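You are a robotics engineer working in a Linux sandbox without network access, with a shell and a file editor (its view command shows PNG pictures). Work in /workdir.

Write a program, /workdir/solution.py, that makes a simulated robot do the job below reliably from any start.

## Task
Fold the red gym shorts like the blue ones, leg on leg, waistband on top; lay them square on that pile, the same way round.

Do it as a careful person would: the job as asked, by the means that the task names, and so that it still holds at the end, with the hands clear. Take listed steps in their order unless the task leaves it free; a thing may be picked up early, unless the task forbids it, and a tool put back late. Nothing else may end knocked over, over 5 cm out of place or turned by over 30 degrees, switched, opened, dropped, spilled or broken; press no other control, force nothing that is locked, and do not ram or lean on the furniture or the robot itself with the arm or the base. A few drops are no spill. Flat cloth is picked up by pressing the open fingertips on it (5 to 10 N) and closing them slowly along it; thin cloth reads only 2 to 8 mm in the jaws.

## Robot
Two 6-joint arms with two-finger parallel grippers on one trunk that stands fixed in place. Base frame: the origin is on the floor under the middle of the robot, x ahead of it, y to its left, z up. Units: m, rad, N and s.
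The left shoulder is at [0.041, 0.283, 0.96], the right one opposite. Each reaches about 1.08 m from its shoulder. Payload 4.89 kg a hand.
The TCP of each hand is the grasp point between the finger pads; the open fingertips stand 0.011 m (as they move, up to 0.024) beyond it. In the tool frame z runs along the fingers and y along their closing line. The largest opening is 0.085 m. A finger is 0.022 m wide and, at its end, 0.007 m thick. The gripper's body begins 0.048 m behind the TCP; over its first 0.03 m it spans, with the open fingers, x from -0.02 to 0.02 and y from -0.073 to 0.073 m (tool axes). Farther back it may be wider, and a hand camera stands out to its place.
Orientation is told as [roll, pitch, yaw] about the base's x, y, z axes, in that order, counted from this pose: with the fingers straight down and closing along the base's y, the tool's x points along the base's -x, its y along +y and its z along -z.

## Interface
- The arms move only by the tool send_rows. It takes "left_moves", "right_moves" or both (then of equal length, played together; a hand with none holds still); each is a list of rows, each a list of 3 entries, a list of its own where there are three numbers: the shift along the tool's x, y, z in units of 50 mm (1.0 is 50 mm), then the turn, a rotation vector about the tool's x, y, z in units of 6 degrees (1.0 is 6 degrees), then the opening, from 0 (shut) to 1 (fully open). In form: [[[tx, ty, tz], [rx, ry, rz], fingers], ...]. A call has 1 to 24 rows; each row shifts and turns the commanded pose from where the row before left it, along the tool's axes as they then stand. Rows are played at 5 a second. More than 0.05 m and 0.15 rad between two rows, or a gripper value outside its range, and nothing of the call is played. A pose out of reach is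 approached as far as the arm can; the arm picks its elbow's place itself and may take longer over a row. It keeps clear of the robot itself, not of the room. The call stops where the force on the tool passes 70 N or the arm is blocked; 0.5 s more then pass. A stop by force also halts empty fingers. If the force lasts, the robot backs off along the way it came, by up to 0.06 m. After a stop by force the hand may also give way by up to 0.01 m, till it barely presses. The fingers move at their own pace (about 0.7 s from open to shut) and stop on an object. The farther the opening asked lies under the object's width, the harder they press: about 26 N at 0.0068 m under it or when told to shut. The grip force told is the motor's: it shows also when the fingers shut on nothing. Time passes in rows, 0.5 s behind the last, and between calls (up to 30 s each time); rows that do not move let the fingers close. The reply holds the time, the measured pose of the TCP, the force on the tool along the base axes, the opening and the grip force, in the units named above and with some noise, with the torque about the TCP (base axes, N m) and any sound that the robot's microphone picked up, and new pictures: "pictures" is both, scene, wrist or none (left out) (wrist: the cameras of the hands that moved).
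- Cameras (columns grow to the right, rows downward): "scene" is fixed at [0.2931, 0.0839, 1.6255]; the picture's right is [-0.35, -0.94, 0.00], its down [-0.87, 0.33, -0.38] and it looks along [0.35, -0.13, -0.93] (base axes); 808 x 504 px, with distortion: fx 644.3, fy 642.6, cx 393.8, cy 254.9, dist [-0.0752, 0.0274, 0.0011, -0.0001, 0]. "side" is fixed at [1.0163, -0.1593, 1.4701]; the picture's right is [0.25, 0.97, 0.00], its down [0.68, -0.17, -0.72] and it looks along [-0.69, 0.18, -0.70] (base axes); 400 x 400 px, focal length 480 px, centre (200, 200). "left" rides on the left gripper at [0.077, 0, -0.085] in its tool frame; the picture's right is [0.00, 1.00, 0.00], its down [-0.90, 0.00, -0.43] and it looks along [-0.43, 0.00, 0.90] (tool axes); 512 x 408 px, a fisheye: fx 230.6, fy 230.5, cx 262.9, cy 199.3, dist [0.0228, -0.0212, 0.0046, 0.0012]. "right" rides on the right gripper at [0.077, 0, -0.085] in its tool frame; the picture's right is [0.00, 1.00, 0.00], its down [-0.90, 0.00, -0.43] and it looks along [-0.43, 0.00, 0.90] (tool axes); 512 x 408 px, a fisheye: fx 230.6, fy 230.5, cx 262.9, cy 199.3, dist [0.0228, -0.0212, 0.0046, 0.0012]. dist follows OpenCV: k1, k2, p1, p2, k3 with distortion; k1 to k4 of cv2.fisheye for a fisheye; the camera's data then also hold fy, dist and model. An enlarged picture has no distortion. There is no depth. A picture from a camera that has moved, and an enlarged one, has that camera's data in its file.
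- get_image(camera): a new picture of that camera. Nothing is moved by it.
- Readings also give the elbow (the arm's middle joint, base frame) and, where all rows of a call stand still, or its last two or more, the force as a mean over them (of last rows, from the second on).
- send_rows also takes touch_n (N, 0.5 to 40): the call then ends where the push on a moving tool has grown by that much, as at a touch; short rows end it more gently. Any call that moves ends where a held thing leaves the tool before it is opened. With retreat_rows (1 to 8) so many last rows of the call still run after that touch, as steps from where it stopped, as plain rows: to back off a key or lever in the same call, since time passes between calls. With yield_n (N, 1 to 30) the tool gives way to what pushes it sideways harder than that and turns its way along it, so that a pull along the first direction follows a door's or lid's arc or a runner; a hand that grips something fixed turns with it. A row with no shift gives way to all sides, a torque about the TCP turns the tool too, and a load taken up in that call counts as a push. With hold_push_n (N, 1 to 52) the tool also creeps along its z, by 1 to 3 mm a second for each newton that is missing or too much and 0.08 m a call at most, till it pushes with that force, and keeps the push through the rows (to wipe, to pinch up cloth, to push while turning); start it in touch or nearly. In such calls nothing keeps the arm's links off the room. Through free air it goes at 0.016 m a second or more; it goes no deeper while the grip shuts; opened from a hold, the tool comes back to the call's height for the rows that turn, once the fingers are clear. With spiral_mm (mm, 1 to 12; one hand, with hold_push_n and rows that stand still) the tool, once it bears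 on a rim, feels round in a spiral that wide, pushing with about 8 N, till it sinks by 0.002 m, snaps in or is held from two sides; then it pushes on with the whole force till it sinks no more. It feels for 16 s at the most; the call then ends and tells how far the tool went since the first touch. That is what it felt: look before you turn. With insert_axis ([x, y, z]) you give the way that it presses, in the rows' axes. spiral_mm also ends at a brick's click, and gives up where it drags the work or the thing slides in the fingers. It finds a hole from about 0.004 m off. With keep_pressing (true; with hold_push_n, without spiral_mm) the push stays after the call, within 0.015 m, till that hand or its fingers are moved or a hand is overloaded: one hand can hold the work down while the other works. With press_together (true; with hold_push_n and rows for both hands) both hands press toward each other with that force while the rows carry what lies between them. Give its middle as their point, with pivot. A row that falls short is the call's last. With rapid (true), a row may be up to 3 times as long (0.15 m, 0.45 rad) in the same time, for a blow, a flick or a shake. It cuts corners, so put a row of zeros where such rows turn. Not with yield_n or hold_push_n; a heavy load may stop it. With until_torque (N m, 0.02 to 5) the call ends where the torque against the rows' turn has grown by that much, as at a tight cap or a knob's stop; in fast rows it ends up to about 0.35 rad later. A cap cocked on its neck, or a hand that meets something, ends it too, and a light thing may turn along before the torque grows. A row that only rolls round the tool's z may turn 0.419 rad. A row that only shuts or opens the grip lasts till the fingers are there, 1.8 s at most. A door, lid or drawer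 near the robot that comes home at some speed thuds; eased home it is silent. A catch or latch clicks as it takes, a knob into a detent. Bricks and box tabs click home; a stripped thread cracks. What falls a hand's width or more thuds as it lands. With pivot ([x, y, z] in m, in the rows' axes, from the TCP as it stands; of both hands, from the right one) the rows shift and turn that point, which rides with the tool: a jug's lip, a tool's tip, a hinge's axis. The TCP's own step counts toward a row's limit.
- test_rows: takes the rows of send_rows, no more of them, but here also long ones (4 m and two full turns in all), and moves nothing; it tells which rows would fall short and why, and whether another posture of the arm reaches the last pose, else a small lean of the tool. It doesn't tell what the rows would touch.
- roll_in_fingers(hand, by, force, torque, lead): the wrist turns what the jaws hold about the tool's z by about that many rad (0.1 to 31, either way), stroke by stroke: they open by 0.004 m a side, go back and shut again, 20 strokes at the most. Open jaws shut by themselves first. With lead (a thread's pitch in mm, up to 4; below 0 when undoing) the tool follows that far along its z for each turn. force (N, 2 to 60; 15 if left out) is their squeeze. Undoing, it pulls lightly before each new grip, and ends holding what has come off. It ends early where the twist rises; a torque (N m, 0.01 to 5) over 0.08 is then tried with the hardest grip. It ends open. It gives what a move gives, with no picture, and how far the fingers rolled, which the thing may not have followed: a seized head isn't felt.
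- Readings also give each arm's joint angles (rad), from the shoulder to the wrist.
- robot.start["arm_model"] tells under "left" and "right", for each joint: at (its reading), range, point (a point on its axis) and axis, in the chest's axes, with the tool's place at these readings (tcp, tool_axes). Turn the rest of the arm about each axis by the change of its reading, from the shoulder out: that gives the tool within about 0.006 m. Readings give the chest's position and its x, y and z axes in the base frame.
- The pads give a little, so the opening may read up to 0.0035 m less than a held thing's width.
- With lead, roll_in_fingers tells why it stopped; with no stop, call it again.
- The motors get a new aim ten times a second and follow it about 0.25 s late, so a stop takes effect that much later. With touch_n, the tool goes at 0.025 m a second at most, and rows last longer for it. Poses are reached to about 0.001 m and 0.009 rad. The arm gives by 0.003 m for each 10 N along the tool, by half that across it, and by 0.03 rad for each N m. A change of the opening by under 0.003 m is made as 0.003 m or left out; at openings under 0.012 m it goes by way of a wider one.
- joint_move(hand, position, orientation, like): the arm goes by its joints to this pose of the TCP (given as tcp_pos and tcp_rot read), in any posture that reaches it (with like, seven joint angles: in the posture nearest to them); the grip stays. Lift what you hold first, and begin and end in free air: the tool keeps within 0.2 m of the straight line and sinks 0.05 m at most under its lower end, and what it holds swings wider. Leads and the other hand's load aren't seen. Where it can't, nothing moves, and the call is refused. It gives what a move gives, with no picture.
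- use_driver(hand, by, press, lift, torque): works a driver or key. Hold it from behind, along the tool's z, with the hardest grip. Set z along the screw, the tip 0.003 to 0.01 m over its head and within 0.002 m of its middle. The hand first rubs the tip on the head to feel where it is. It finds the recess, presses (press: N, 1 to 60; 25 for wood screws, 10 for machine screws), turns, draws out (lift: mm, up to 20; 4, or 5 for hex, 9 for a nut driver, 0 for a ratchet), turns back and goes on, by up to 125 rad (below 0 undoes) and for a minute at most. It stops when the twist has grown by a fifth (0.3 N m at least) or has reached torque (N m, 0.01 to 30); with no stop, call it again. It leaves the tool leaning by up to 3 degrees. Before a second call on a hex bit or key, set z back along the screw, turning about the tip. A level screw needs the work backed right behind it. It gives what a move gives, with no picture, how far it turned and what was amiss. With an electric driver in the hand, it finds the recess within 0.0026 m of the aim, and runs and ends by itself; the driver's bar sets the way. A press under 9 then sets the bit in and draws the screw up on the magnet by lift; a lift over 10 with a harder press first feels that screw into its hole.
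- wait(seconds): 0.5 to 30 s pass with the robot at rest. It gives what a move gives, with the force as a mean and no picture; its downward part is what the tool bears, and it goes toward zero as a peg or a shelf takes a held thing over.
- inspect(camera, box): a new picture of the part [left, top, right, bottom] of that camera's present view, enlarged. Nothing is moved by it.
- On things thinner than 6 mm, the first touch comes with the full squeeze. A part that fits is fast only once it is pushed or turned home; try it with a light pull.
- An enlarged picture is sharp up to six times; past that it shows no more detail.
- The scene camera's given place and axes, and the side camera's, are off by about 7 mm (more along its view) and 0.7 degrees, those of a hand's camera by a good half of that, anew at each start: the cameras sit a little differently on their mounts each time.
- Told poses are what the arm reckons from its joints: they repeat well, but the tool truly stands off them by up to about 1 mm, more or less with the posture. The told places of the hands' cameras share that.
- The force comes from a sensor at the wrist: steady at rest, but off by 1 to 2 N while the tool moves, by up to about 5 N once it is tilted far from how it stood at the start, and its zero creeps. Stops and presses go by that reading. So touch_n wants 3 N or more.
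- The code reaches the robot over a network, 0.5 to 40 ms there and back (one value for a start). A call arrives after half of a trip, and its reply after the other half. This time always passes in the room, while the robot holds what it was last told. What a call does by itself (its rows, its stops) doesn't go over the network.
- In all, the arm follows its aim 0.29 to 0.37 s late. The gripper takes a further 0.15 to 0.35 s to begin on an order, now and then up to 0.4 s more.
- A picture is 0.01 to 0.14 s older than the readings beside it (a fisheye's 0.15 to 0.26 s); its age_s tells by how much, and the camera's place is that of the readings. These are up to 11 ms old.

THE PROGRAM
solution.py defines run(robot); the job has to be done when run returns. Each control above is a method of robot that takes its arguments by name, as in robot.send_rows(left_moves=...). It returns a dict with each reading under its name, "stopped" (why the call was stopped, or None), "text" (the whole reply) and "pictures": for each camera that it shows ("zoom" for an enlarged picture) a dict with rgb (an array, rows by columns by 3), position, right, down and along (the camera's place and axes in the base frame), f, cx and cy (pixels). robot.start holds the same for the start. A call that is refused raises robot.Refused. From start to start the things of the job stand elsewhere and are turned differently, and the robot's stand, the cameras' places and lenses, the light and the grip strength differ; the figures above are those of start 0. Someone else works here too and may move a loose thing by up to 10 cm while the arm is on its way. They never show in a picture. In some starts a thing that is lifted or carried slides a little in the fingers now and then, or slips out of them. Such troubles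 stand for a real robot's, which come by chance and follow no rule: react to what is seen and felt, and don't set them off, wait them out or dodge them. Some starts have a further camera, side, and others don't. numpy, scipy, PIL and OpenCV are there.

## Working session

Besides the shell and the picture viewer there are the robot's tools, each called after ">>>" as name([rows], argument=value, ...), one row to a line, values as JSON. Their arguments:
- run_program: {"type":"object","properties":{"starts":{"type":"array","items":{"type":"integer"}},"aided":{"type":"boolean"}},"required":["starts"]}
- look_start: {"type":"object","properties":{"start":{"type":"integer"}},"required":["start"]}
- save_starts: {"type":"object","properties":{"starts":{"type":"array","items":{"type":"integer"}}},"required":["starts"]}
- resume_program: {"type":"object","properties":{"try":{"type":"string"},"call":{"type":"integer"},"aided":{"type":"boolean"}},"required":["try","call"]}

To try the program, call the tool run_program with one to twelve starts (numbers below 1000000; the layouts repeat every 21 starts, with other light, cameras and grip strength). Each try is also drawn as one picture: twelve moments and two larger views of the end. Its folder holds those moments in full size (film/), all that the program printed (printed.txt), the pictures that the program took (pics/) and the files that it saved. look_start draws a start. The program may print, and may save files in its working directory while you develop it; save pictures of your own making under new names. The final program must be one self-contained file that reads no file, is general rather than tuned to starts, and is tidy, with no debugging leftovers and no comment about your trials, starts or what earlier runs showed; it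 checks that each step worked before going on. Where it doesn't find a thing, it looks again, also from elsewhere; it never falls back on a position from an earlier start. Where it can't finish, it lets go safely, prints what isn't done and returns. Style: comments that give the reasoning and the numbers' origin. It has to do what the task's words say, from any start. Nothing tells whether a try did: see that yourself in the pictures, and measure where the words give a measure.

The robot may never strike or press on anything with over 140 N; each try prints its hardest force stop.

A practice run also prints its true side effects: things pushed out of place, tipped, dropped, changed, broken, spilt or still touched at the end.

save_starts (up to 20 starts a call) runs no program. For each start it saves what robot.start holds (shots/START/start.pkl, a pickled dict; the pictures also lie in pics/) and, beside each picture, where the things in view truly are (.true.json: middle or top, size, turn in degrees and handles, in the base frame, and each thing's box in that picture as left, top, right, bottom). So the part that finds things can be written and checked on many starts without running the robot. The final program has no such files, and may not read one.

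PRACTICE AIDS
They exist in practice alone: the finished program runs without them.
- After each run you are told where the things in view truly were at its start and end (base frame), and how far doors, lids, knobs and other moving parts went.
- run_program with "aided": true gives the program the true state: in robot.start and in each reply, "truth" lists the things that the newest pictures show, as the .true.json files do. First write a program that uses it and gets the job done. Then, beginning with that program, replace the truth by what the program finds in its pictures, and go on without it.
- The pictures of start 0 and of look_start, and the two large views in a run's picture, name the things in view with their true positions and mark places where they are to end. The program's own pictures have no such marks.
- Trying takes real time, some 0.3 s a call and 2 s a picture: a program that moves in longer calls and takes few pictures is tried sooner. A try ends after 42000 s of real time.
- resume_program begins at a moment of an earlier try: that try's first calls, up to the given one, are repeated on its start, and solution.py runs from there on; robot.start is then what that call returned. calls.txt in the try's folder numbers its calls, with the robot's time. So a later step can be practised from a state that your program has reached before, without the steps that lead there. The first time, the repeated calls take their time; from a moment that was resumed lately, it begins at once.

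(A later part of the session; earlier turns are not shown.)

```bash
cd /workdir && cat src/c_open.py
```

```text
# ---------------------------------------------------------------- where to work

DRAG = 0.03  # cloth is laid down this far short of its place and drawn on, which pulls it straight
UPSIDE_DOWN = np.array([(0, 0.3), (0, -0.3), (-0.43, -0.2), (-0.43, 0.2)])  # the shorts as laid by their hems
# The side seam bulges. Held at these two points, only 12 mm of it lie beyond the line between the hands.
SEAM_GRIPS = np.array([(-0.085, 0.217), (-0.41, 0.29)])
CROSS_GRIPS = np.array([(-FLAP, 0.02), (-FLAP, HIP - 0.02)])  # the ends of the cross fold
PULLS = (0.0, 0.08, 0.16, 0.24)  # how far the shorts may be drawn aside by that seam before it is folded over
SLIDE_GRIPS = np.array([(-0.11, 0.11), (-0.36, 0.16)])  # the middles of the halved shorts' upper and lower part


class Planner:
    """Chooses places on the table where the cloth has room and both hands can do the next steps."""

    def __init__(self, bench):
        self.bench = bench

    def places(self, step, turns):
        points = self.bench.map.points()[::step, ::step].reshape(-1, 2)
        near = np.minimum(*(self.bench.spare(hand, points) for hand in HANDS)) > -0.3
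        points = points[near & (self.bench.on_table(points) > 0.01)]
        return np.c_[np.repeat(points, turns, 0), np.tile(np.arange(turns) * 2 * np.pi / turns, len(points))]

    def grip_costs(self, places, stops, roughly=False):
        """The cost of taking two points of the cloth through stops of (points, height, slant): with
        the left hand at the first point, and with the right hand there."""
        costs = np.zeros((2, len(places)))
        for points, height, slant in stops:
            one, other = placed(points[0], places), placed(points[1], places)
            room = np.array([self.bench.duet(*pair, height, slant, roughly) for pair in ((one, other), (other, one))])
            costs += lack(room, 0.06) + 10 * lack(room, 0.01)
        return costs

    def lying_cost(self, shape, places, pushed=None):
        room = self.bench.room(placed(np.vstack([shape, resampled(shape, 0.1)]), places), pushed).min(1)
        return lack(room, 0.07) + 10 * lack(room, 0.025)

    @staticmethod
    def best(places, cost):
        """The place of least cost; a rough cost first sorts out the hopeless ones."""
        places = places[np.argsort(cost(places, True))[:1500]]
        costs = cost(places, False)
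        return places[np.argmin(costs)], costs.min()

    def trail(self, holder, taker, length):
        """Where one hand draws the hanging cloth out (from the origin along x), for the taker to reach its tail."""
        bench, places = self.bench, self.places(3, 36)
        tail, end = places[:, :2], placed((length, 0), places)
        cost = lack(bench.room(placed([(0, 0), (0.15, 0), (0.3, 0)], places)), 0.2).sum(1)
        cost += lack(bench.room(end), 0.18 if taker == holder else 0.1)
        cost += 20 * (lack(bench.spare(holder, tail, HANG, 1.0), 0.03) + lack(bench.spare(holder, end, 0.3), 0.03))
        cost += 5 * lack(bench.spare(taker, placed([(0, 0), (0.15, 0)], places)), 0.13).sum(1)
        cost += 0.001 * norm(tail - bench.body.pose(holder)[:2])
        cost += sum(lack(SIDE[holder] * point[:, 1], -0.15) for point in (tail, end))  # clear of the resting arm
        if taker != holder:
            cost += 0.1 * lack(SIDE[holder] * np.sin(places[:, 2]), 0.5)
        return places[np.argmin(cost)]

    def spread(self, span, shape, later, pushed=None):
        """Where two hands that far apart lay the cloth down (moving along x, up to the origin), the
        sign of y on which the left hand is, and the cost."""
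        ends = np.array([(0, span / 2), (0, -span / 2)])
        stops = [(ends - [LENGTH + DRAG, 0], LENGTH, 1.0), (ends - [0.15, 0], 0.12, 0.7), (ends, 0, 0.55)]

        def cost(places, roughly):
            hanging = self.bench.off_tray(placed([(-LENGTH - DRAG, y) for y in (-0.25, 0, 0.25)], places), pushed)
            return (self.lying_cost(shape, places, pushed) + 4 * lack(hanging.min(1), 0.0)
                    + self.grip_costs(places, stops, roughly).min(0) + later(places, roughly))

        place, least = self.best(self.places(3, 48), cost)
        print("spread plan", place.round(3), round(least, 4), "room", self.bench.room(placed(shape, place), pushed).min().round(3))  # DEV
        return place, (1, -1)[np.argmin(self.grip_costs(place[None], stops))], least

    def by_corners(self, pushed=None):
        def later(places, roughly):
            return self.grip_costs(places, [([(-0.38, WAIST), (-0.38, -WAIST)], 0, 0.0)], roughly).min(0)

        return self.spread(0.58, UPSIDE_DOWN, later, pushed)

    def by_waist(self, pushed=None):
        def later(places, roughly):
            askew = np.abs(wrap(places[:, 2] - self.bench.pile[2]))
            return self.fold_costs(places, pushed, roughly).min((0, 1)) + 0.1 * lack(2.0, askew)

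        return self.spread(2 * WAIST - 0.03, OPEN, later, pushed)

    def fold_costs(self, places, pushed=None, roughly=False):
        """The cost of folding the shorts leg on leg at these places, for each of PULLS and either
        order of the hands."""
        mirror, lay_at, costs = [1, self.bench.side], self.tray_for_laying(0.0), []
        seam = SEAM_GRIPS * mirror * [1, -1]
        first = self.grip_costs(places, [(seam, 0, 0.45)], roughly)
        for pull in PULLS:
            pulled = np.c_[placed((0, -pull * self.bench.side), places), places[:, 2]]
            stops = [(seam, 0, 0.65), (seam * [1, 0], 0.25, 0.8), ((SEAM_GRIPS - [0, 0.04]) * mirror, 0, 0.5)]
            # What is amiss for the last step costs no more than sliding the halved shorts does.
            last = np.minimum(self.cross_cost(pulled, lay_at, lay_at, roughly), 0.003)
            lying = self.lying_cost(HALF * mirror, pulled, pushed)
            costs.append(first + self.grip_costs(pulled, stops, roughly) + 0.3 * lying + last + 0.01 * pull)
        return np.array(costs)

    @cached_property
    def tray_stops(self):
        """How far the tray may be pushed either way: on the table, and with a hand still able to get behind it."""
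        bench, stops = self.bench, [0.0]
        for pushed in np.outer(np.arange(2, 50, 2) / 100, (1, -1)).ravel():
            home, there = bench.tray_middle(0.0), bench.tray_middle(pushed)
            corners = placed([(x, np.sign(pushed) * TRAY[1]) for x in (-0.11, 0.11)], np.r_[there, bench.pile[2]])
            if bench.on_table(corners).min() > 0 and bench.can_push(home, there) and bench.can_push(there, home):
                stops.append(pushed)
        return np.array(stops)

    def tray_aside(self, cloth):
        """Where the tray stands while the shorts are opened: where it is, unless that cramps the work."""
        bench, later = self.bench, self.bench.tray_middle(self.tray_for_laying(0.0) + 0.001)
        stops = [at for at in self.tray_stops if at == 0 or (abs(at) < 0.33 and bench.can_push(bench.tray_middle(at), later))]
        far = max(stops, key=lambda pushed: bench.off_tray(cloth.middle, pushed))
        costs = {at: self.by_waist(at)[2] + 0.5 * self.by_corners(at)[2] + 0.002 * (at != 0) + 0.005 * abs(at)
                 for at in {0.0, far / 2, far}}
        return min(costs, key=costs.get)

    def cross_hands(self):
        """The hands for the cross fold's ends at the crotch and at the side seam, as the pile lies."""
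        crotch, seam = placed(CROSS_GRIPS * [1, self.bench.side], self.bench.pile)
        return HANDS if abs(skew_of({"left": crotch, "right": seam}) - angle_of(crotch)) < np.pi / 2 else HANDS[::-1]

    def tray_for_laying(self, wish, slant=0.7):
        """The tray's stop nearest to the wish at which both hands reach over the pile."""
        bench, stops = self.bench, self.tray_stops
        piles = bench.pile + np.outer(stops - bench.pushed, np.r_[left_of(along(bench.pile[2])), 0])
        cost = 0.001 * np.abs(stops - wish)
        for hand, grip in zip(self.cross_hands(), CROSS_GRIPS * [1, bench.side]):
            for back, *pose in ((0.02, 0.05, slant), (FLAP + DRAG, FLAP + 0.07, 1.0)):
                cost += lack(bench.spare(hand, placed(grip + [back, 0], piles), *pose), 0.005)
        return stops[np.argmin(cost)]

    def cross_cost(self, places, pushed, lay_at, roughly):
        """The cost of taking the halved shorts up at these places, the tray being pushed on to lay_at first."""
        mirror = [1, self.bench.side]
        grips = self.grip_costs(places, [(CROSS_GRIPS * mirror, 0, 0.3)], roughly)[HANDS.index(self.cross_hands()[0])]
        return grips + np.maximum(*(self.lying_cost(HALF * mirror, places, stop) for stop in (pushed, lay_at)))

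    def for_laying(self, now):
        """Where to slide the halved shorts (None: they can stay) and where to push the tray."""
        bench, grips, plans = self.bench, SLIDE_GRIPS * [1, self.bench.side], []
        easy, strained = self.tray_for_laying(0.0), self.tray_for_laying(0.0, 0.95)
        stops = {strained: 0.1 * abs(easy - strained), easy: 0.0, self.tray_for_laying(bench.pushed): 0.0}
        for lay_at in stops:
            def cost(places, roughly):
                slide = sum(self.grip_costs(at, [(grips, 0, 0.6)], roughly) for at in (now[None], places)).min(0)
                way = norm(placed(grips, places) - placed(grips, now)).mean(1)
                return self.cross_cost(places, bench.pushed, lay_at, roughly) + slide + 0.005 + 0.02 * way

            plans.append((None, self.cross_cost(now[None], bench.pushed, lay_at, False)[0], lay_at))
            plans.append((*self.best(self.places(3, 48), cost), lay_at))
        print("lay plans", [(p if p is None else p.round(2), float(round(c, 4)), float(a)) for p, c, a in plans])  # DEV
        place, _, lay_at = min(plans, key=lambda plan: plan[1] + stops[plan[2]] + 0.003 * (plan[2] != 0))
        return place, lay_at


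# ---------------------------------------------------------------- the job

HANG = 0.72  # the longest way through the cloth, corner to corner
PATIENCE = 1800  # seconds of the robot's time after which no further step is begun


class Job:
    """Opens the shorts out, folds them leg on leg, then folds them across in the air and lays them
    on the pile. Each step is chosen from what the last one left on the table."""

    def __init__(self, robot):
        self.bench = Bench(robot)
        self.body, self.planner = self.bench.body, Planner(self.bench)
        self.cloth = None  # the red patch as last seen
        self.state = "heap"  # or what the last step made of it: "spread", "open", "halved", "done"
        self.place = None  # where that step left it
        self.taut = 0.0  # how far apart the hands got when they last pulled it taut
        self.aside = 0.0  # how far the tray is to be pushed while the shorts are opened
        self.setbacks = 0  # in a row
        self.count = Counter()  # how often a step has been done

    def do(self):
        heap = self.bench.survey()
        for hand in HANDS:
            self.bench.calibrate(hand, heap.middle)
        self.bench.look_at_pile()
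        self.aside = self.planner.tray_aside(self.look(heap.outline))
        while self.state != "done":
            if self.body.reading["t"] > PATIENCE:
                raise Failed("the shorts would not come out neatly folded")
            try:
                print("STEP", self.state, self.body.reading["t"])  # DEV
                self.step()
                self.setbacks = 0
            except Setback as setback:
                print(f"Going back a step: {setback}.")
                self.setbacks += 1
                if self.setbacks > 1:
                    self.state = "heap"
                if not self.holders():
                    self.look(self.cloth.outline, 0.15)

    def step(self):
        if self.holders() or self.state == "heap":
            return self.shake_out()
        if self.state == "halved":
            return self.lay_on_pile()
        fit = Fit(self.cloth, OPEN)
        print("seen", fit.place.round(3), np.round([fit.cover, fit.mean, fit.worst], 3))  # DEV
        if fit.mean < 0.02:  # open shorts differ from their cut by 4 to 12 mm on average, doubled ones by 30 or more
            return self.go_on_from_open(fit)
        # Spread by two corners they cover over half their area; less means that a leg is twisted.
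        if self.state != "spread" or fit.cover < 0.52:
            return self.shake_out()
        waist = trailing_waist(self.cloth, self.place)
        if waist is not None:
            return self.spread_by_waist(waist)
        self.count["tail"] += 1
        return self.spread_by_tail() if self.count["tail"] % 4 else self.shake_out()

    def go_on_from_open(self, fit):
        """Fold the shorts if they lie smooth. Else hang them again: by the legs if a corner of the
        waist is tucked in, and by the waist for any other flaw. A flaw that outlasts this is put up with."""
        allowance = 0.008 * max(self.count["waist"] - 1, 0)
        if self.state == "open" and self.taut < 2 * WAIST - 0.045 - 2 * allowance:
            return self.spread_by_corners(*(fit.corner((-LENGTH, y * HEM), (-1, y)) for y in (1, -1)))
        if self.state != "open" or fit.worst > 0.028 + allowance:
            return self.spread_by_waist([fit.corner((0, y * WAIST), (1, 0.7 * y)) for y in (-1, 1)])
        return self.fold_legs(fit)

    def holders(self):
        return [hand for hand in HANDS if self.body.holds(hand)]

    def look(self, points, margin=0.05, height=0.004):
        self.cloth = self.bench.find(TopView.red, points, margin, height)
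        return self.cloth

    # ---- holding and carrying

    def take(self, tries, turn=None, force=7):
        """Pinch the cloth. Each try is an opening and, for each hand, a point and a closing angle;
        only hands that have missed so far make the next try."""
        for opening, grips in tries:
            grips = {hand: grip for hand, grip in grips.items() if not self.body.holds(hand)}
            points, closing = ({hand: grip[k] for hand, grip in grips.items()} for k in (0, 1))
            if all(map(self.pinchable, points.values())):
                if self.bench.pinch(self.bench.stance(points, closing, turn), opening, force):
                    return
        holding = [hand for hand in tries[0][1] if self.body.holds(hand)]
        if holding:
            self.bench.let_go(holding)
        raise Setback("the fingers did not get hold of the cloth")

    def pinchable(self, points):
        """Whether both fingertips would stand on the table or on the pile, and not astride the tray's rim."""
        return (self.bench.on_table(points) > 0.012) & (np.abs(self.bench.off_tray(points) + 0.01) > 0.035)

    def corner_tries(self, corners):
        """Closing along each corner's bisector, then wider, then wider and across it."""
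        inward = {hand: self.cloth.inward(corner) for hand, corner in corners.items()}
        return [(opening, {hand: (corner + (opening / 2 + 0.012) * inward[hand], angle_of(inward[hand]) + turn)
< truncated lines 264-322 >
...= self.span()
        print("span", self.span().round(3))  # DEV
        self.lay(place, side, self.taut - 0.004, LENGTH)
        self.look(placed(shape, place))
        self.place = place

    def loose_corners(self, hand):
        """The cloth's corners that this hand can pinch, sharpest first."""
        corners = [point for point, _ in self.cloth.corners(widest=3.1)
                   if self.pinchable(point + 0.032 * self.cloth.inward(point)) and self.bench.spare(hand, point) > -0.02]
        if not corners:
            raise Setback("no corner of the shorts is within reach")
        return np.array(corners)

    def way_up(self, hand, spot):
        """Clears the way for one hand and returns it: up first, so that nothing is dragged, then over that spot."""
        bench, start, rest = self.bench, self.body.pose(hand), {OTHER[hand]: self.bench.rest(OTHER[hand])}
        if not bench.arrived(rest):
            bench.travel(rest)
        return [pose_at(start, max(start[2], bench.top + 0.4), start[3]), pose_at(spot, bench.top + HANG, start[3])]

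    def trail(self, holder, taker):
        """Hang the cloth from one hand and draw it out on the table, so that the corner that hung
        lowest lies bare at the far end; the taker pinches that corner."""
        bench, length = self.bench, 0.46
        place, start = self.planner.trail(holder, taker, length), self.body.pose(holder)
        self.carry(*({holder: pose} for pose in self.way_up(holder, place[:2])), settle=2)
        # From a corner the shorts hang nearly HANG long, but from any other point as little as half of that.
        way = ((0.15, 0.36), (length, 0.09)) if taker == holder else ((length, 0.3),)
        self.carry(*({holder: pose_at(placed((x, 0), place), bench.top + height, start[3])} for x, height in way))
        if taker == holder:
            bench.let_go([holder])
        view = bench.view(placed([(0, 0), (0.2, 0)], place), 0.14)
        tip = Patch(view, view.red())
        if tip.area < 0.005:
            raise Setback("the shorts' loose end is not to be seen")
        self.cloth = tip
        corners = self.loose_corners(taker)
        self.take(self.corner_tries({taker: corners[np.argmin(unplaced(corners, place)[:, 0])]}))

    def put_down(self):
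        """Lower whatever is held onto the free table and let it go."""
        bench, holders = self.bench, self.holders()
        if not holders:
            return
        hand = max(holders, key=self.body.width)
        bench.let_go([OTHER[hand]])
        spot = self.planner.trail(hand, hand, 0.0)[:2]
        way = self.way_up(hand, spot)
        self.body.move({hand: way}, settle=4)
        self.body.move({hand: [raised(way[-1], HOVER - HANG)]})
        bench.let_go([hand])
        self.look(spot, 0.35)

    def shake_out(self):
        """Whatever point the shorts hang from, a corner hangs lowest. Taking the lowest point twice
        gives two far corners, between which the shorts fall open."""
        if len(self.holders()) == 2 or self.setbacks > 1:
            self.put_down()
        if self.holders():
            hand = self.holders()[0]
            self.bench.let_go([OTHER[hand]])
        else:
            if abs(self.bench.pushed - self.aside) > 0.03 and self.setbacks < 2 and self.way_is_free(self.aside):
                self.move_tray(self.aside)
            hand = self.bench.nearest_hand(self.cloth.middle)
            corners = self.loose_corners(hand)
            self.take(self.corner_tries({hand: corners[self.setbacks % len(corners)]}))
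            self.trail(hand, hand)
        self.trail(hand, OTHER[hand])
        self.spread(*self.planner.by_corners()[:2], 0.66, UPSIDE_DOWN)
        self.state = "spread"

    def spread_by_corners(self, one, other):
        hands, room = self.bench.share(one, other)
        if room < -0.01:
            return self.shake_out()
        place, side, _ = self.planner.by_corners()
        corners = dict(zip(hands, (one, other)))
        self.take(self.corner_tries(corners), self.wrist_turns(corners, self.abreast(place, side, 0.58, 0)))
        self.spread(place, side, 0.66, UPSIDE_DOWN)
        self.state = "spread"

    def spread_by_tail(self):
        """Shorts that were held by a waist corner and a hem corner trail the other hem corner, nearer
        to the waist. That one and the farther held corner are the two hems, below which the waist hangs free."""
        outline = self.cloth.outline
        own = unplaced(outline, self.place)
        tail = outline[np.argmin(own[:, 0])]
        held = [outline[np.argmax(own @ (0.5, side))] for side in (1, -1)]
        self.spread_by_corners(tail, max(held, key=lambda corner: norm(corner - tail)))

    def spread_by_waist(self, ends):
        hands, room = self.bench.share(*ends)
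        if room < -0.01:
            return self.shake_out()
        place, side, _ = self.planner.by_waist()
        corners, band = dict(zip(hands, ends)), unit(ends[1] - ends[0])
        down = left_of(band)  # the outline runs anticlockwise
        # Closing across the band pleats it lengthwise, which springs open again and leaves the corners square.
        tries = [(opening, {hand: (end + inset * way * band + (opening / 2 + 0.005) * down, angle_of(down))
                            for hand, end, way in zip(hands, ends, (1, -1))})
                 for opening, inset in ((0.036, 0.015), (0.05, 0.022), (0.06, 0.035))]
        self.take(tries, self.wrist_turns(corners, self.abreast(place, side, 2 * WAIST, 0)))
        self.spread(place, side, 2 * WAIST, OPEN)
        self.state = "open"
        self.count["waist"] += 1

    # ---- folding

    def fold_legs(self, fit):
        """Carry one side seam over onto the other. The hands rise and sink as far as they go across,
        so the cloth hangs plumb from them; at the top they look where the lower leg now lies."""
        bench, mirror = self.bench, np.array([1, self.bench.side])
        over, up = fit.way((0, bench.side)), fit.way((1, 0))
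        edges = [fit.edge(grip * mirror * [1, -1], (0, -bench.side)) for grip in SEAM_GRIPS]
        costs = self.planner.fold_costs(fit.place[None])[..., 0]
        pull, hands = PULLS[np.argmin(costs) // 2], (HANDS, HANDS[::-1])[np.argmin(costs) % 2]
        # With one finger outside the seam, about 0.03 m of the cloth's edge stand up in the jaws, unpleated.
        self.take([(PINCH_OPENING, {hand: (edge + inset * over, angle_of(over)) for hand, edge in zip(hands, edges)})
                   for inset in (0.012, 0.022)])
        place, poses = fit.place - np.r_[pull * over, 0], np.array([self.body.pose(hand) for hand in hands])
        widths = (fit.place[:2] - poses[:, :2]) @ over
        starts = poses[:, :2] - pull * over
        tops = starts + np.outer(widths, over)

        def stop(points, heights, slant=0.0):
            return {hand: pose_at(point, bench.top + height, pose[3], -slant * over)
                    for hand, point, height, pose in zip(hands, points, np.broadcast_to(heights, 2), poses)}

        drawn = [stop(poses[:, :2] - 0.01 * over, 0.02), stop(starts, 0.035)] if pull else []
        self.carry(*drawn, stop((starts + tops) / 2, 0.62 * widths), stop(tops, widths - 0.015), speed=0.2, settle=1)
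        ends = self.lower_seam(fit, place, hands) - 0.03 * over  # the edge in the jaws falls forward when it is let go
        ends[1] = ends[0] + norm(starts[1] - starts[0]) * unit(ends[1] - ends[0])
        for slant in (0.7, 0.45, 0.2, 0.0):  # the fingers end up pointing back along the cloth, if the other arm allows
            stops = [stop((tops + ends) / 2, 0.52 * widths, 0.8 * slant), stop(ends, 0.025, slant)]
            if not bench.clash({hand: [stop[hand] for stop in stops] for hand in HANDS}):
                break
        print("fold", hands, pull, slant, (unplaced(ends, place) * mirror - SEAM_GRIPS + [0, 0.03]).round(3).tolist())  # DEV
        self.carry(*stops, speed=0.2)
        bench.let_go(HANDS)
        half = Fit(self.look(placed(HALF * mirror, place), height=0.008), HALF * mirror, place)
        print("seen half", half.place.round(3), np.round([half.cover, half.mean, half.worst], 3))  # DEV
        self.count["legs"] += 1
        if half.worst > 0.025 + 0.005 * self.count["legs"]:
            raise Setback("the legs do not lie on each other")
        self.state, self.place = "halved", half.place

    def lower_seam(self, fit, place, hands):
        """The spots of the lower leg's seam that match those in the hands; it is expected at that place."""
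        bench, mirror = self.bench, np.array([1, self.bench.side])
        over, up, band = fit.way((0, bench.side)), fit.way((1, 0)), np.array([0, WAIST - 0.05]) * mirror
        grid = Grid(placed((-LENGTH / 2, bench.side * HIP), place), 0.35, 0.002)
        views = [TopView(bench.picture(hand), grid, bench.top + 0.004) for hand in hands]

        def overhang(views, point, outward):
            return next((far for far in (view.overhang(point, outward) for view in views) if far is not None), 0.0)

        spots = placed(SEAM_GRIPS * mirror, place)
        across = [overhang(views[::order], spot, over) for order, spot in zip((1, -1), spots)]
        lengthwise = overhang(views, placed(band, place), up) - overhang([self.cloth.view], fit.at(band * [1, -1]), up)
        return spots + np.outer(across, over) + lengthwise * up

    def slide(self, start, end):
        """Slide the halved shorts over the table as they lie: the fingertips grip cloth better than the table does."""
        shape, grips = HALF * [1, self.bench.side], SLIDE_GRIPS * [1, self.bench.side]
        end = np.r_[end[:2], start[2] + wrap(end[2] - start[2])]
        places = np.linspace(start, end, 6)
        hands = (HANDS, HANDS[::-1])[np.argmin(self.planner.grip_costs(places, [(grips, 0, 0.6)]).sum(1))]
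        paths = {}
        for hand, grip in zip(hands, grips):
            yaw = self.body.wound(hand, placed(grip, places[3]), places[3, 2], np.pi) - places[3, 2]
            paths[hand] = [pose_at(placed(grip, place), self.bench.top, yaw + place[2]) for place in places]
        self.state = "heap"
        if not self.bench.rub(paths, 5):
            raise Setback("the halved shorts could not be slid")
        half = Fit(self.look(placed(shape, end), height=0.008), shape, end)
        print("slid", half.place.round(3), np.round([half.cover, half.mean, half.worst], 3))  # DEV
        if half.worst > 0.035 + 0.005 * self.count["legs"]:
            raise Setback("sliding has rumpled the halved shorts")
        self.state, self.place = "halved", half.place

    def way_is_free(self, pushed):
        """Whether the tray can go there without running into the shorts; if they lie on it, they go along."""
        bench = self.bench
        gaps = [bench.off_tray(self.cloth.outline, stop).min() for stop in np.linspace(bench.pushed, pushed, 10)]
        return bench.off_tray(self.cloth.middle) < 0 or min(gaps) >= min(gaps[0], 0.0)

    def move_tray(self, pushed):
        """Push the tray, and see by what lies on it how far it went."""
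        bench = self.bench
        covered = bench.off_tray(self.cloth.middle) < 0
        if not covered:
            bench.look_at_pile()
        pile, before, cloth = bench.pile, bench.pushed, self.cloth
        bench.push_tray(pushed)
        if covered:
            self.look(cloth.outline + (bench.pile - pile)[:2], height=ON_PILE)
            bench.pile = pile + np.r_[self.cloth.middle - cloth.middle, 0]
        else:
            bench.look_at_pile()
            self.look(cloth.outline)
        bench.pushed = before + unplaced(bench.pile[:2], pile)[1]

    def lay_on_pile(self):
        """Lift the halved shorts by both ends of the cross fold, so that they fold by their own weight,
        and lay them on the pile with the legs leading: those end underneath, the waistband on top."""
        bench, mirror = self.bench, np.array([1, self.bench.side])
        place, lay_at = self.planner.for_laying(self.place)
        if place is not None:
            self.slide(self.place, place)
        if abs(lay_at - bench.pushed) < 0.022:
            bench.look_at_pile()
        elif self.way_is_free(lay_at):
            self.move_tray(lay_at)
        else:
            raise Setback("the shorts lie in the tray's way")
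        half = Fit(self.cloth, HALF * mirror, self.place)
        x = unplaced(half.edge((0, bench.side * WAIST / 2), (1, 0)), half.place)[0] - FLAP
        outward, up = half.way((0, bench.side)), half.way((1, 0))
        crotch = half.edge((x + 0.03, 0), (0, -bench.side)) - 0.03 * up
        seam = half.edge((x, bench.side * HIP), (0, bench.side))
        hands = self.planner.cross_hands()
        tries = [(opening, {hand: (edge + inset * way * outward, half.place[2])
                            for hand, edge, way in zip(hands, (crotch, seam), (1, -1))})
                 for opening, inset in ((0.045, 0.02), (0.06, 0.03))]
        place = np.r_[placed((-FLAP - 0.006, bench.side * HIP / 2), bench.pile), bench.pile[2] + np.pi]
        side = bench.side * SIDE[hands[0]]
        self.take(tries, self.wrist_turns(dict(zip(hands, (crotch, seam))), self.abreast(place, side, HIP, 0)), force=10)
        span = self.span() + 0.006
        self.hang(place, side, span, FLAP, PILE_HEIGHT)
        self.lay(place, side, span, FLAP, PILE_HEIGHT)
        self.count["pile"] += 1
        self.check_pile(0.015 + 0.002 * self.count["pile"])
        self.state = "done"

    def check_pile(self, within):
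        """Make sure that each edge of the red shorts is that near to the pile's, and that the pile is still under them."""
        bench, mirror = self.bench, np.array([1, self.bench.side])
        cloth = self.look(placed(FOLDED * mirror, bench.pile), height=ON_PILE)
        own = unplaced(cloth.outline, bench.pile) * mirror
        beyond = np.r_[FOLDED.min(0) - own.min(0), own.max(0) - FOLDED.max(0)]
        fit = Fit(cloth, FOLDED * mirror, bench.pile)
        bare = (cloth.view.blue() & (cloth.depth < -2 * within)).sum() * cloth.grid.cell ** 2
        print("RES beyond fold,crotch,waist,seam", beyond.round(3), "turn", round(fit.place[2] - bench.pile[2], 3), np.round([fit.cover, fit.mean, fit.worst, bare], 4))  # DEV
        if max(np.abs(beyond).max(), 0.75 * np.abs(beyond[:2] + beyond[2:]).max(), 0.7 * fit.worst) > within or bare > 0.001:
            raise Setback("the shorts do not lie square on the pile")

    def tidy_up(self):
        """Leave the hands empty and clear, and the tray where it stood."""
        for _ in range(3):
            try:
                self.put_down()
                if abs(self.bench.pushed) > 0.015:
                    self.move_tray(0.0)
            except (Setback, Failed) as trouble:
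                print(f"While tidying up: {trouble}.")
        self.body.opening.update(dict.fromkeys(HANDS, FULL_OPENING))
        self.bench.travel({hand: self.bench.rest(hand) for hand in HANDS})
```

```bash
cd /workdir && sed -n 258,326p src/c_open.py
```

```text
        return (self.bench.on_table(points) > 0.012) & (np.abs(self.bench.off_tray(points) + 0.01) > 0.035)

    def corner_tries(self, corners):
        """Closing along each corner's bisector, then wider, then wider and across it."""
        inward = {hand: self.cloth.inward(corner) for hand, corner in corners.items()}
        return [(opening, {hand: (corner + (opening / 2 + 0.012) * inward[hand], angle_of(inward[hand]) + turn)
                           for hand, corner in corners.items()})
                for opening, turn in ((PINCH_OPENING, 0.0), (0.06, 0.0), (0.06, np.pi / 2))]

    def carry(self, *stops, **options):
        """Move the hands that hold the cloth through these stops, and make sure they still hold it."""
        self.state, ways = "heap", {hand: [stop[hand] for stop in stops] for hand in stops[0]}
        if self.bench.clash(ways):
            P = self.body.trace(ways); print("CLASH", [x.name for x in __import__("traceback").extract_stack()[-4:]], *[p[::6].round(2) for p in P.values()], len(P) == 2 and self.body.gap(**P)[::6].round(3))  # DEV
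            raise Setback("the arms are in each other's way")
        self.body.move(ways, **options)
        if not all(self.body.holds(hand) for hand in ways):
            raise Setback("the cloth slipped out of the fingers")
        if "touch_n" not in options and not self.bench.arrived(stops[-1]):
            raise Setback("the hands did not get to their goal")

    @staticmethod
    def abreast(place, side, span, x):
        return {hand: placed((x, side * SIDE[hand] * span / 2), place) for hand in HANDS}

    def over(self, points, height):
        """Both hands' poses over these points, turned as the line between them turns."""
        now = {hand: self.body.pose(hand) for hand in HANDS}
        turn = skew_of(points) - skew_of(now)
        return {hand: pose_at(points[hand], self.bench.top + height, now[hand][3] + turn) for hand in HANDS}

    def wrist_turns(self, start, end):
        """How far each wrist rolls while the hands carry the cloth from one pair of points to the other."""
        turn = skew_of(end) - skew_of(start)
        return {hand: turn + arm.swivel(start[hand]) - arm.swivel(end[hand]) for hand, arm in self.body.arm.items()}

    def span(self):
        return norm(self.body.pose("left")[:2] - self.body.pose("right")[:2])

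    def hang(self, place, side, span, length, level=0.0):
        """Lift the cloth, which hangs that long, and bring it to where it is laid down from. The line
        between the hands turns on the way without going slack."""
        now = {hand: self.body.pose(hand)[:2] for hand in HANDS}
        end = self.abreast(place, side, span, -length - DRAG)
        stops = []
        for share in np.linspace(0, 1, 7):
            middle = (1 - share) * sum(now.values()) / 2 + share * sum(end.values()) / 2
            half = span / 2 * along(np.pi / 2 + (1 - share) * skew_of(now) + share * skew_of(end))
            stops.append(self.over({hand: middle + SIDE[hand] * half for hand in HANDS}, level + length + 0.03))
        self.carry(*stops, settle=2)

    def lay(self, place, side, span, length, level=0.0):
        """Lay the hanging cloth down from its lower edge on: the hands go forward as far as they sink."""
        way = ((0.04 - length, length - 0.07), (-0.06, 0.035), (-0.02, 0.013))
        self.carry(*(self.over(self.abreast(place, side, span, x), level + height) for x, height in way), speed=0.2)
        self.bench.let_go(HANDS)

    # ---- opening the shorts out

    def spread(self, place, side, widest, shape):
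        """Hang the cloth between both hands, pull it taut and lay it on the table."""
        self.hang(place, side, self.span(), LENGTH)
        # 5 N is twice the shorts' weight: enough to straighten the edge between the hands.
        self.carry(self.over(self.abreast(place, side, max(widest, self.span()), -LENGTH - DRAG), LENGTH + 0.03), touch_n=5)
        self.taut = self.span()
        print("span", self.span().round(3))  # DEV
        self.lay(place, side, self.taut - 0.004, LENGTH)
        self.look(placed(shape, place))
        self.place = place
```

```bash
cd /workdir && cat src/a_base.py
```

```text
from collections import Counter
from functools import cached_property

import cv2
import numpy as np
from scipy import ndimage
from scipy.optimize import least_squares, minimize
from scipy.spatial import cKDTree
from scipy.spatial.transform import Rotation

HANDS = ("left", "right")
OTHER = {"left": "right", "right": "left"}
SIDE = {"left": 1.0, "right": -1.0}
FINGERS_DOWN = np.diag([-1.0, 1.0, -1.0])  # the tool's axes at roll = pitch = yaw = 0
FULL_OPENING = 0.085
TIP = 0.024  # the shut fingertips stand this far beyond the TCP
AIR = 0.045  # kept between the two arms


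class Failed(Exception):
    """The job cannot be finished; the text says what is left undone."""


class Setback(Exception):
    """A step did not work: look again and go on from what is seen."""


# ---------------------------------------------------------------- plane geometry

def unit(v):
    v = np.asarray(v, float)
    return v / np.maximum(np.linalg.norm(v, axis=-1, keepdims=True), 1e-9)


def norm(v):
    return np.linalg.norm(v, axis=-1)


def along(angle):
    return np.stack([np.cos(angle), np.sin(angle)], -1)


def angle_of(v):
    return np.arctan2(v[..., 1], v[..., 0])


def left_of(v):
    return np.stack([-v[..., 1], v[..., 0]], -1)


def wrap(angle, period=2 * np.pi):
    return (angle + period / 2) % period - period / 2


def placed(points, place):
    """Points of a shape (n, 2) put at one or many places (..., 3: x, y, turn)."""
    points, place = np.asarray(points, float), np.asarray(place, float)
    if points.ndim > 1:
        place = place[..., None, :]
    ex = along(place[..., 2])
    return place[..., :2] + points[..., :1] * ex + points[..., 1:] * left_of(ex)


def unplaced(points, place):
    ex = along(place[2])
    return (np.asarray(points) - place[:2]) @ np.stack([ex, left_of(ex)], -1)


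def lack(have, want):
    """A cost that grows with the square of what is missing."""
    return np.maximum(want - have, 0) ** 2


def resampled(polygon, step):
    """Evenly spaced points round a closed polygon."""
    ring = np.vstack([polygon, polygon[:1]])
    run = np.r_[0, np.cumsum(norm(np.diff(ring, axis=0)))]
    at = np.linspace(0, run[-1], max(int(run[-1] / step), 3), endpoint=False)
    return np.stack([np.interp(at, run, ring[:, k]) for k in (0, 1)], -1)


# ---------------------------------------------------------------- pictures

def project(camera, points):
    """Pixels of base-frame points in a hand's fisheye, and whether each is in clear view."""
    ray = points - camera["position"]
    x, y, z = (ray @ camera[axis] for axis in ("right", "down", "along"))
    radius = np.hypot(x, y) + 1e-12
    angle = np.arctan2(radius, z)
    k, a2 = camera["dist"], angle ** 2
    scale = angle * (1 + a2 * (k[0] + a2 * (k[1] + a2 * (k[2] + a2 * k[3])))) / radius
    u, v = x * scale * camera["f"] + camera["cx"], y * scale * camera["fy"] + camera["cy"]
    rows, columns = camera["rgb"].shape[:2]
    # The lens is black past 1.08 rad. The open fingertips enter the picture at y/z = 0.18 and
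    # x/z = +-0.33; between them the view is free down to the palm, at y/z = 0.7.
    clear = (angle < 1.08) & (u > 1) & (u < columns - 2) & (v > 1) & (v < rows - 2)
    clear &= (y < 0.13 * z) | ((np.abs(x) < 0.26 * z) & (y < 0.55 * z))
    return u, v, clear


class Grid:
    """Square cells on a level plane; cell [i, j] lies at corner + (i, j) * cell."""

    def __init__(self, middle, half_size, cell):
        half_size = np.broadcast_to(half_size, 2)
        self.corner, self.cell = np.asarray(middle) - half_size, cell
        self.shape = tuple(np.round(2 * half_size / cell).astype(int))

    def points(self):
        return self.corner + np.moveaxis(np.indices(self.shape), 0, -1) * self.cell

    def sample(self, values, points):
        index = np.moveaxis((np.asarray(points) - self.corner) / self.cell, -1, 0)
        found = ndimage.map_coordinates(values, index.reshape(2, -1), float, order=1, mode="nearest")
        return found.reshape(index.shape[1:])

    def filled(self, polygon):
        mask = np.zeros(self.shape, np.uint8)
        corners = np.round((polygon - self.corner)[:, ::-1] / self.cell * 16).astype(np.int32)
        return cv2.fillPoly(mask, [corners], 1, shift=4) > 0

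    def depth(self, mask):
        """Distance from the mask's edge, positive inside."""
        inside, outside = (cv2.distanceTransform(m.astype(np.uint8), cv2.DIST_L2, 5) for m in (mask, ~mask))
        return np.where(mask, inside - 0.5, 0.5 - outside) * self.cell


class TopView:
    """A picture redrawn as seen from straight above, true to scale at one height."""

    def __init__(self, camera, grid, height):
        self.grid, self.eye, self.height = grid, camera["position"], height
        u, v, self.clear = project(camera, np.dstack([grid.points(), np.full(grid.shape, height)]))
        smooth = cv2.GaussianBlur(camera["rgb"].astype(np.float32), (0, 0), 0.7)
        self.rgb = cv2.remap(smooth, u.astype(np.float32), v.astype(np.float32), cv2.INTER_LINEAR)

    def red(self):
        # (R - 2G + B) / R is about 0.5 on red cloth and 0 or less on wood and grey, in any light.
        r, g, b = np.moveaxis(self.rgb, -1, 0)
        return self.clear & (r - 2 * g + b > 0.2 * r + 3) & (r > 1.25 * b)

    def blue(self):
        # Navy has green nearer to red than to blue, unlike the arms' pale blue caps or teal paint.
        r, g, b = np.moveaxis(self.rgb, -1, 0)
        return self.clear & (b - r > 0.17 * b + 3) & (b - g > 0.9 * (g - r)) & (b - g > 0.12 * b)

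    def yellowness(self):
        r, g, b = np.moveaxis(self.rgb, -1, 0)
        return (np.minimum(r, g) - b) / (g + 10)

    def overhang(self, point, outward):
        """How far beyond this point the red cloth ends, or None if that edge is not in view."""
        steps = np.arange(-0.06, 0.07, 0.001)
        strip = point + steps[:, None, None] * outward + np.linspace(-0.015, 0.015, 5)[:, None] * left_of(outward)
        seen = self.grid.sample(self.clear, strip).min(1) > 0.99
        red = self.grid.sample(self.red(), strip[seen]).mean(1)
        if len(red) < 20 or red[0] < 0.9 or red[-1] > 0.1:
            return None
        return steps[seen][0] + 0.001 * red.sum()


class Patch:
    """The largest connected piece of a mask in a top view."""

    def __init__(self, view, mask):
        self.view, self.grid = view, view.grid
        labels, count = ndimage.label(ndimage.binary_opening(mask))
        self.area = 0.0
        if count == 0:
            return
        self.mask = ndimage.binary_fill_holes(labels == 1 + np.argmax(np.bincount(labels.ravel())[1:]))
        self.points = self.grid.points()[self.mask]
        self.area = len(self.points) * self.grid.cell ** 2
        self.middle = self.points.mean(0)
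        self.depth = self.grid.depth(self.mask)
        rim = cv2.findContours(self.mask.astype(np.uint8), cv2.RETR_EXTERNAL, cv2.CHAIN_APPROX_NONE)[0][0]
        rim = ndimage.gaussian_filter1d(rim[:, 0, ::-1] * self.grid.cell, 1.0, axis=0, mode="wrap")
        self.outline = resampled(self.grid.corner + rim, 0.004)
        hidden = ~ndimage.binary_erosion(view.clear, iterations=2)
        self.whole = not (hidden & self.mask).any()

    def inside(self, points):
        return self.grid.sample(self.depth, points)

    def inward(self, point, radius=0.04):
        """The way from a point of the outline into the patch."""
        return unit(self.points[norm(self.points - point) < radius].mean(0) - point)

    def corners(self, arm=0.035, widest=2.3):
        """Jutting corners as (point, angle between the outline's two sides), sharpest first."""
        k = int(arm / 0.004)
        before, after = (np.roll(self.outline, s, 0) - self.outline for s in (k, -k))
        angle = (angle_of(before) - angle_of(after)) % (2 * np.pi)
        sharpest = (angle == ndimage.minimum_filter1d(angle, k + 1, mode="wrap")) & (angle < widest)
        return sorted(zip(self.outline[sharpest], angle[sharpest]), key=lambda corner: corner[1])


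# ---------------------------------------------------------------- arms

def pose_at(xy, z, yaw, lean=(0.0, 0.0)):
    """A pose is x, y, z of the shut fingertips, a yaw and a lean (the level way that the fingers
    slant, as long as the slant's angle)."""
    return np.array([xy[0], xy[1], z, yaw, lean[0], lean[1]], float)


def raised(pose, by):
    return pose + [0, 0, by, 0, 0, 0]


def shorter(opening):
    """How much shorter open fingers are than shut ones: they swing on links of 0.057 m."""
    return 0.057 - np.sqrt(0.057 ** 2 - (opening / 2 - 0.006) ** 2)


def skew_of(pair):
    """How far the line between the hands' points is turned from side by side."""
    return wrap(angle_of(pair["left"] - pair["right"]) - np.pi / 2)


def finger_axis(lean):
    angle = norm(lean)[..., None]
    return np.concatenate([np.sinc(angle / np.pi) * lean, -np.cos(angle)], -1)


def tool_axes(pose):
    slant = np.stack([pose[..., 5], -pose[..., 4], 0 * pose[..., 4]], -1)
    spin = pose[..., 3:4] * [0, 0, 1.0]
    return (Rotation.from_rotvec(slant) * Rotation.from_rotvec(spin)).as_matrix() @ FINGERS_DOWN


class Arm:
    """Reach and shape of one arm, elbow up, from the link sizes in the robot's own model."""

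    # From the fingertips, in the tool's axes: flange, palm, fingers, both knuckles and the camera.
    HAND = np.array([(0, 0, -0.19), (0, 0, -0.12), (0, 0, -0.02), (0, 0.04, -0.085), (0, -0.04, -0.085),
                     (0.077, 0, -0.115)])
    RADII = np.array([0.085] * 4 + [0.05] * 8 + [0.045, 0.045, 0.025, 0.03, 0.03, 0.03])

    def __init__(self, hand, start):
        model = start["arm_model"][hand]
        point, across = np.array(model["point"]), np.array(model["axis"][1])
        flat = point - np.outer(point @ across, across)
        self.foot = point[0] + start["chest position"]
        self.upper, self.fore = norm(flat[3] - flat[1]), norm(flat[4] - flat[3])
        self.offset = (point[0] - point[5]) @ across
        self.knuckle, to_tcp = np.abs(np.array(model["axis"][5:]) @ (model["tcp"] - point[5]))
        self.hand = to_tcp + TIP
        self.span = self.upper + self.fore - 0.008  # short of a straight elbow, where the joints race

    def heading(self, xy):
        return angle_of(np.asarray(xy)[..., :2] - self.foot[:2])

    def swivel(self, xy):
        """The way the arm's plane runs with the wrist over xy; the wrist's roll is counted from it."""
        distance = np.maximum(norm(np.asarray(xy)[..., :2] - self.foot[:2]), abs(self.offset))
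        return self.heading(xy) + np.arcsin(self.offset / distance)

    def _wrist(self, pose):
        fingers = finger_axis(pose[..., 4:])
        centre = pose[..., :3] - self.hand * fingers
        turn = self.swivel(centre)
        across = np.stack([-np.sin(turn), np.cos(turn), 0 * turn], -1)
        inner = centre - self.knuckle * unit(np.cross(fingers, across))
        return inner + self.offset * across, inner, centre

    def slack(self, pose):
        """Reach to spare in a pose."""
        return self.span - norm(self._wrist(pose)[0] - self.foot)

    def spare(self, xy, z, slant):
        """Level reach to spare at many points, with the fingers slanting outward by that angle."""
        rise = z + self.hand * np.cos(slant) - self.knuckle * np.sin(slant) - self.foot[2]
        out = np.sqrt(self.span ** 2 - rise ** 2) + self.hand * np.sin(slant) + self.knuckle * np.cos(slant)
        return np.hypot(out, self.offset) - norm(xy - self.foot[:2])

    def reaching(self, poses):
        """The poses with the fingers slanted outward just as far as it takes to reach them, and with
        the wrist's roll kept within its range of 3.05 rad."""
        poses = np.array(poses, float)
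        out = along(self.heading(poses))
        for _ in range(40):
            short = np.where(norm(poses[:, 4:]) < 1.1, -self.slack(poses), 0)
            if short.max() < 0.0005:
                break
            poses[:, 4:] += np.clip(short / self.hand, 0, 0.1)[:, None] * out
        swivel = self.swivel(poses)
        poses[:, 3] = np.clip(poses[:, 3], swivel - 2.85, swivel + 2.85)
        return poses

    def balls(self, pose):
        """Centres of balls (of RADII) that cover the upper arm, the forearm, the wrist, the hand and its camera."""
        wrist, inner, centre = self._wrist(pose)
        span = np.minimum(norm(wrist - self.foot), self.upper + self.fore - 1e-4)[..., None]
        line = unit(wrist - self.foot)
        ahead = (self.upper ** 2 - self.fore ** 2 + span ** 2) / (2 * span)
        up = unit([0, 0, 1.0] - line * line[..., 2:])
        elbow = self.foot + ahead * line + np.sqrt(np.maximum(self.upper ** 2 - ahead ** 2, 0)) * up
        hand = pose[..., None, :3] + self.HAND @ np.swapaxes(tool_axes(pose), -1, -2)
        upper = np.linspace(self.foot, elbow, 5, axis=-2)[..., 1:, :] + (inner - wrist)[..., None, :]  # set off like the wrist
        return np.concatenate([upper, np.linspace(elbow, wrist, 6, axis=-2), np.stack([inner, centre], -2), hand], -2)


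class Body:
    """Moves the two hands through poses in the base frame and keeps the latest readings."""

    def __init__(self, robot):
        self.robot, self.reading = robot, robot.start
        self.arm = {hand: Arm(hand, robot.start) for hand in HANDS}
        self.opening = {hand: FULL_OPENING for hand in HANDS}

    def axes(self, hand):
        return Rotation.from_euler("xyz", self.reading[hand + "_tcp_rot"]).as_matrix() @ FINGERS_DOWN

    def pose(self, hand):
        axes = self.axes(hand)
        position = self.reading[hand + "_tcp_pos"] + TIP * axes[:, 2]
        pose = pose_at(position, position[2], 0.0, unit(axes[:2, 2]) * np.arccos(min(-axes[2, 2], 1.0)))
        spin = FINGERS_DOWN @ tool_axes(pose).T @ axes @ FINGERS_DOWN
        pose[3] = self.wound(hand, position, angle_of(spin[:2, 0]))
        return pose

    def wound(self, hand, xy, yaw, period=2 * np.pi):
        """That yaw as the wrist reaches it; with a period of pi, the nearer of the jaws' two ways."""
        swivel = self.arm[hand].swivel(xy)
        return swivel + wrap(yaw - swivel, period)

    def width(self, hand):
        return self.reading[hand + "_grip_width"]

    def holds(self, hand):
        """One layer of the cloth reads 1.7 mm in the shut jaws, and empty jaws read 0."""
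        return self.opening[hand] == 0 and self.width(hand) > 0.0007

    def gap(self, left, right):
        """The air between the two arms."""
        return self._gaps(self.arm["left"].balls(left), self.arm["right"].balls(right)).min((-1, -2))

    @staticmethod
    def _gaps(a, b):
        squares = (a ** 2).sum(-1)[..., :, None] + (b ** 2).sum(-1)[..., None, :] - 2 * a @ np.swapaxes(b, -1, -2)
        return np.sqrt(np.abs(squares)) - Arm.RADII - Arm.RADII[:, None]

    def parted(self, left, right):
        """Two series of poses with the hands slanted as little and as smoothly as gives them reach
        and air, and keeps their knuckles and cameras higher than their fingertips."""
        arms = [self.arm[hand] for hand in HANDS]
        poses = np.array([arm.reaching(path) for arm, path in zip(arms, (left, right))])
        nudges = 1e-5 * np.eye(5, 4, -1).reshape(5, 2, 1, 2)

        def cost(flat):
            more = flat.reshape(2, -1, 2)
            tried = (poses + np.pad(more + nudges, [(0, 0)] * 3 + [(4, 0)])).swapaxes(0, 1).reshape(2, -1, 6)
            balls = [arm.balls(path) for arm, path in zip(arms, tried)]
            amiss = lack(self._gaps(*balls), AIR).sum((1, 2))
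            for arm, path, ball in zip(arms, tried, balls):
                amiss += 5 * lack(arm.slack(path), 0) + lack(ball[:, -3:, 2] - path[:, 2:3], 0.02).sum(1)
            each = 2000 * amiss.reshape(5, -1) + ((more + nudges) ** 2).sum((1, 3))
            steps = np.diff(more, axis=1, prepend=more[:, :1], append=more[:, -1:])
            slope = ((each[1:] - each[0]) / 1e-5).reshape(2, 2, -1).swapaxes(1, 2) - 20 * np.diff(steps, axis=1)
            return each[0].sum() + 10 * (steps ** 2).sum(), slope.ravel()

        if self.gap(*poses).min() < AIR:
            more = minimize(cost, np.zeros(poses[..., 4:].size), jac=True, method="L-BFGS-B", options={"maxiter": 60}).x
            poses[..., 4:] += more.reshape(2, -1, 2)
        return {hand: arm.reaching(path) for hand, arm, path in zip(HANDS, arms, poses)}

    def send(self, rows, **options):
        self.reading = self.robot.send_rows(**{hand + "_moves": r for hand, r in rows.items()}, **options)
        return self.reading["stopped"]

    def still(self, hand, count):
        return [[[0.0] * 3, [0.0] * 3, self.opening[hand] / FULL_OPENING]] * count

    def grip(self, hands, opening):
        self.opening.update({hand: opening for hand in hands})
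        self.send({hand: self.still(hand, 1) for hand in hands})

    def trace(self, ways):
        """Close-set, reachable poses from where the hands are through their waypoints."""
        paths = {}
        for hand, way in ways.items():
            stops = np.vstack([self.pose(hand), way])
            legs = [np.linspace(a, b, max(40 // len(way), 10), endpoint=False) for a, b in zip(stops, stops[1:])]
            paths[hand] = self.arm[hand].reaching(np.vstack(legs + [stops[-1:]])[1:])
        if len(paths) == 2:
            paths = self.parted(**paths)
        return {hand: np.vstack([self.pose(hand), path]) for hand, path in paths.items()}

    def move(self, ways, speed=0.22, pause=0, settle=0, **options):
        """Take the hands together through their waypoints at about that speed (m/s), easing in and
        out, with so many still rows before and after. Returns why the move was stopped, or None."""
        rapid = speed > 0.24  # plain rows: 0.05 m and 0.15 rad each, five a second
        paths = self.trace(ways)
        effort = 1e-6
        for path in paths.values():
            step = np.diff(path, axis=0)
            effort = np.maximum(effort, norm(step[:, :3]) / (speed / 5))
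            effort = np.maximum(effort, (np.abs(step[:, 3]) + norm(step[:, 4:])) / (0.3 if rapid else 0.135))
        run = np.r_[0, np.cumsum(effort)]
        shares = np.r_[0.5, np.ones(max(int(np.ceil(run[-1] - 1.3)), 0)), 0.6, 0.2]
        at = np.cumsum(shares) / shares.sum() * run[-1]
        if rapid:
            options["rapid"] = True
        at = np.r_[np.zeros(1 + pause), at, np.full(settle, at[-1])]
        return self.play({hand: np.stack([np.interp(at, run, column) for column in path.T], -1)
                          for hand, path in paths.items()}, **options)

    def play(self, paths, **options):
        """One row from each pose to the next. Returns why the move was stopped, or None."""
        rows = {}
        for hand, poses in paths.items():
            axes = tool_axes(poses)
            back = axes[:-1].transpose(0, 2, 1)
            shifts = (back @ np.diff(poses[:, :3] - TIP * axes[:, :, 2], axis=0)[..., None])[..., 0] / 0.05
            turns = Rotation.from_matrix(back @ axes[1:]).as_rotvec(degrees=True) / 6
            fingers = self.opening[hand] / FULL_OPENING
            rows[hand] = [[s.tolist(), t.tolist(), fingers] for s, t in zip(shifts.round(6), turns.round(6))]
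        for first in range(0, len(shifts), 24):
            stopped = self.send({hand: r[first:first + 24] for hand, r in rows.items()}, **options)
            if stopped:
                return stopped
        return None
```

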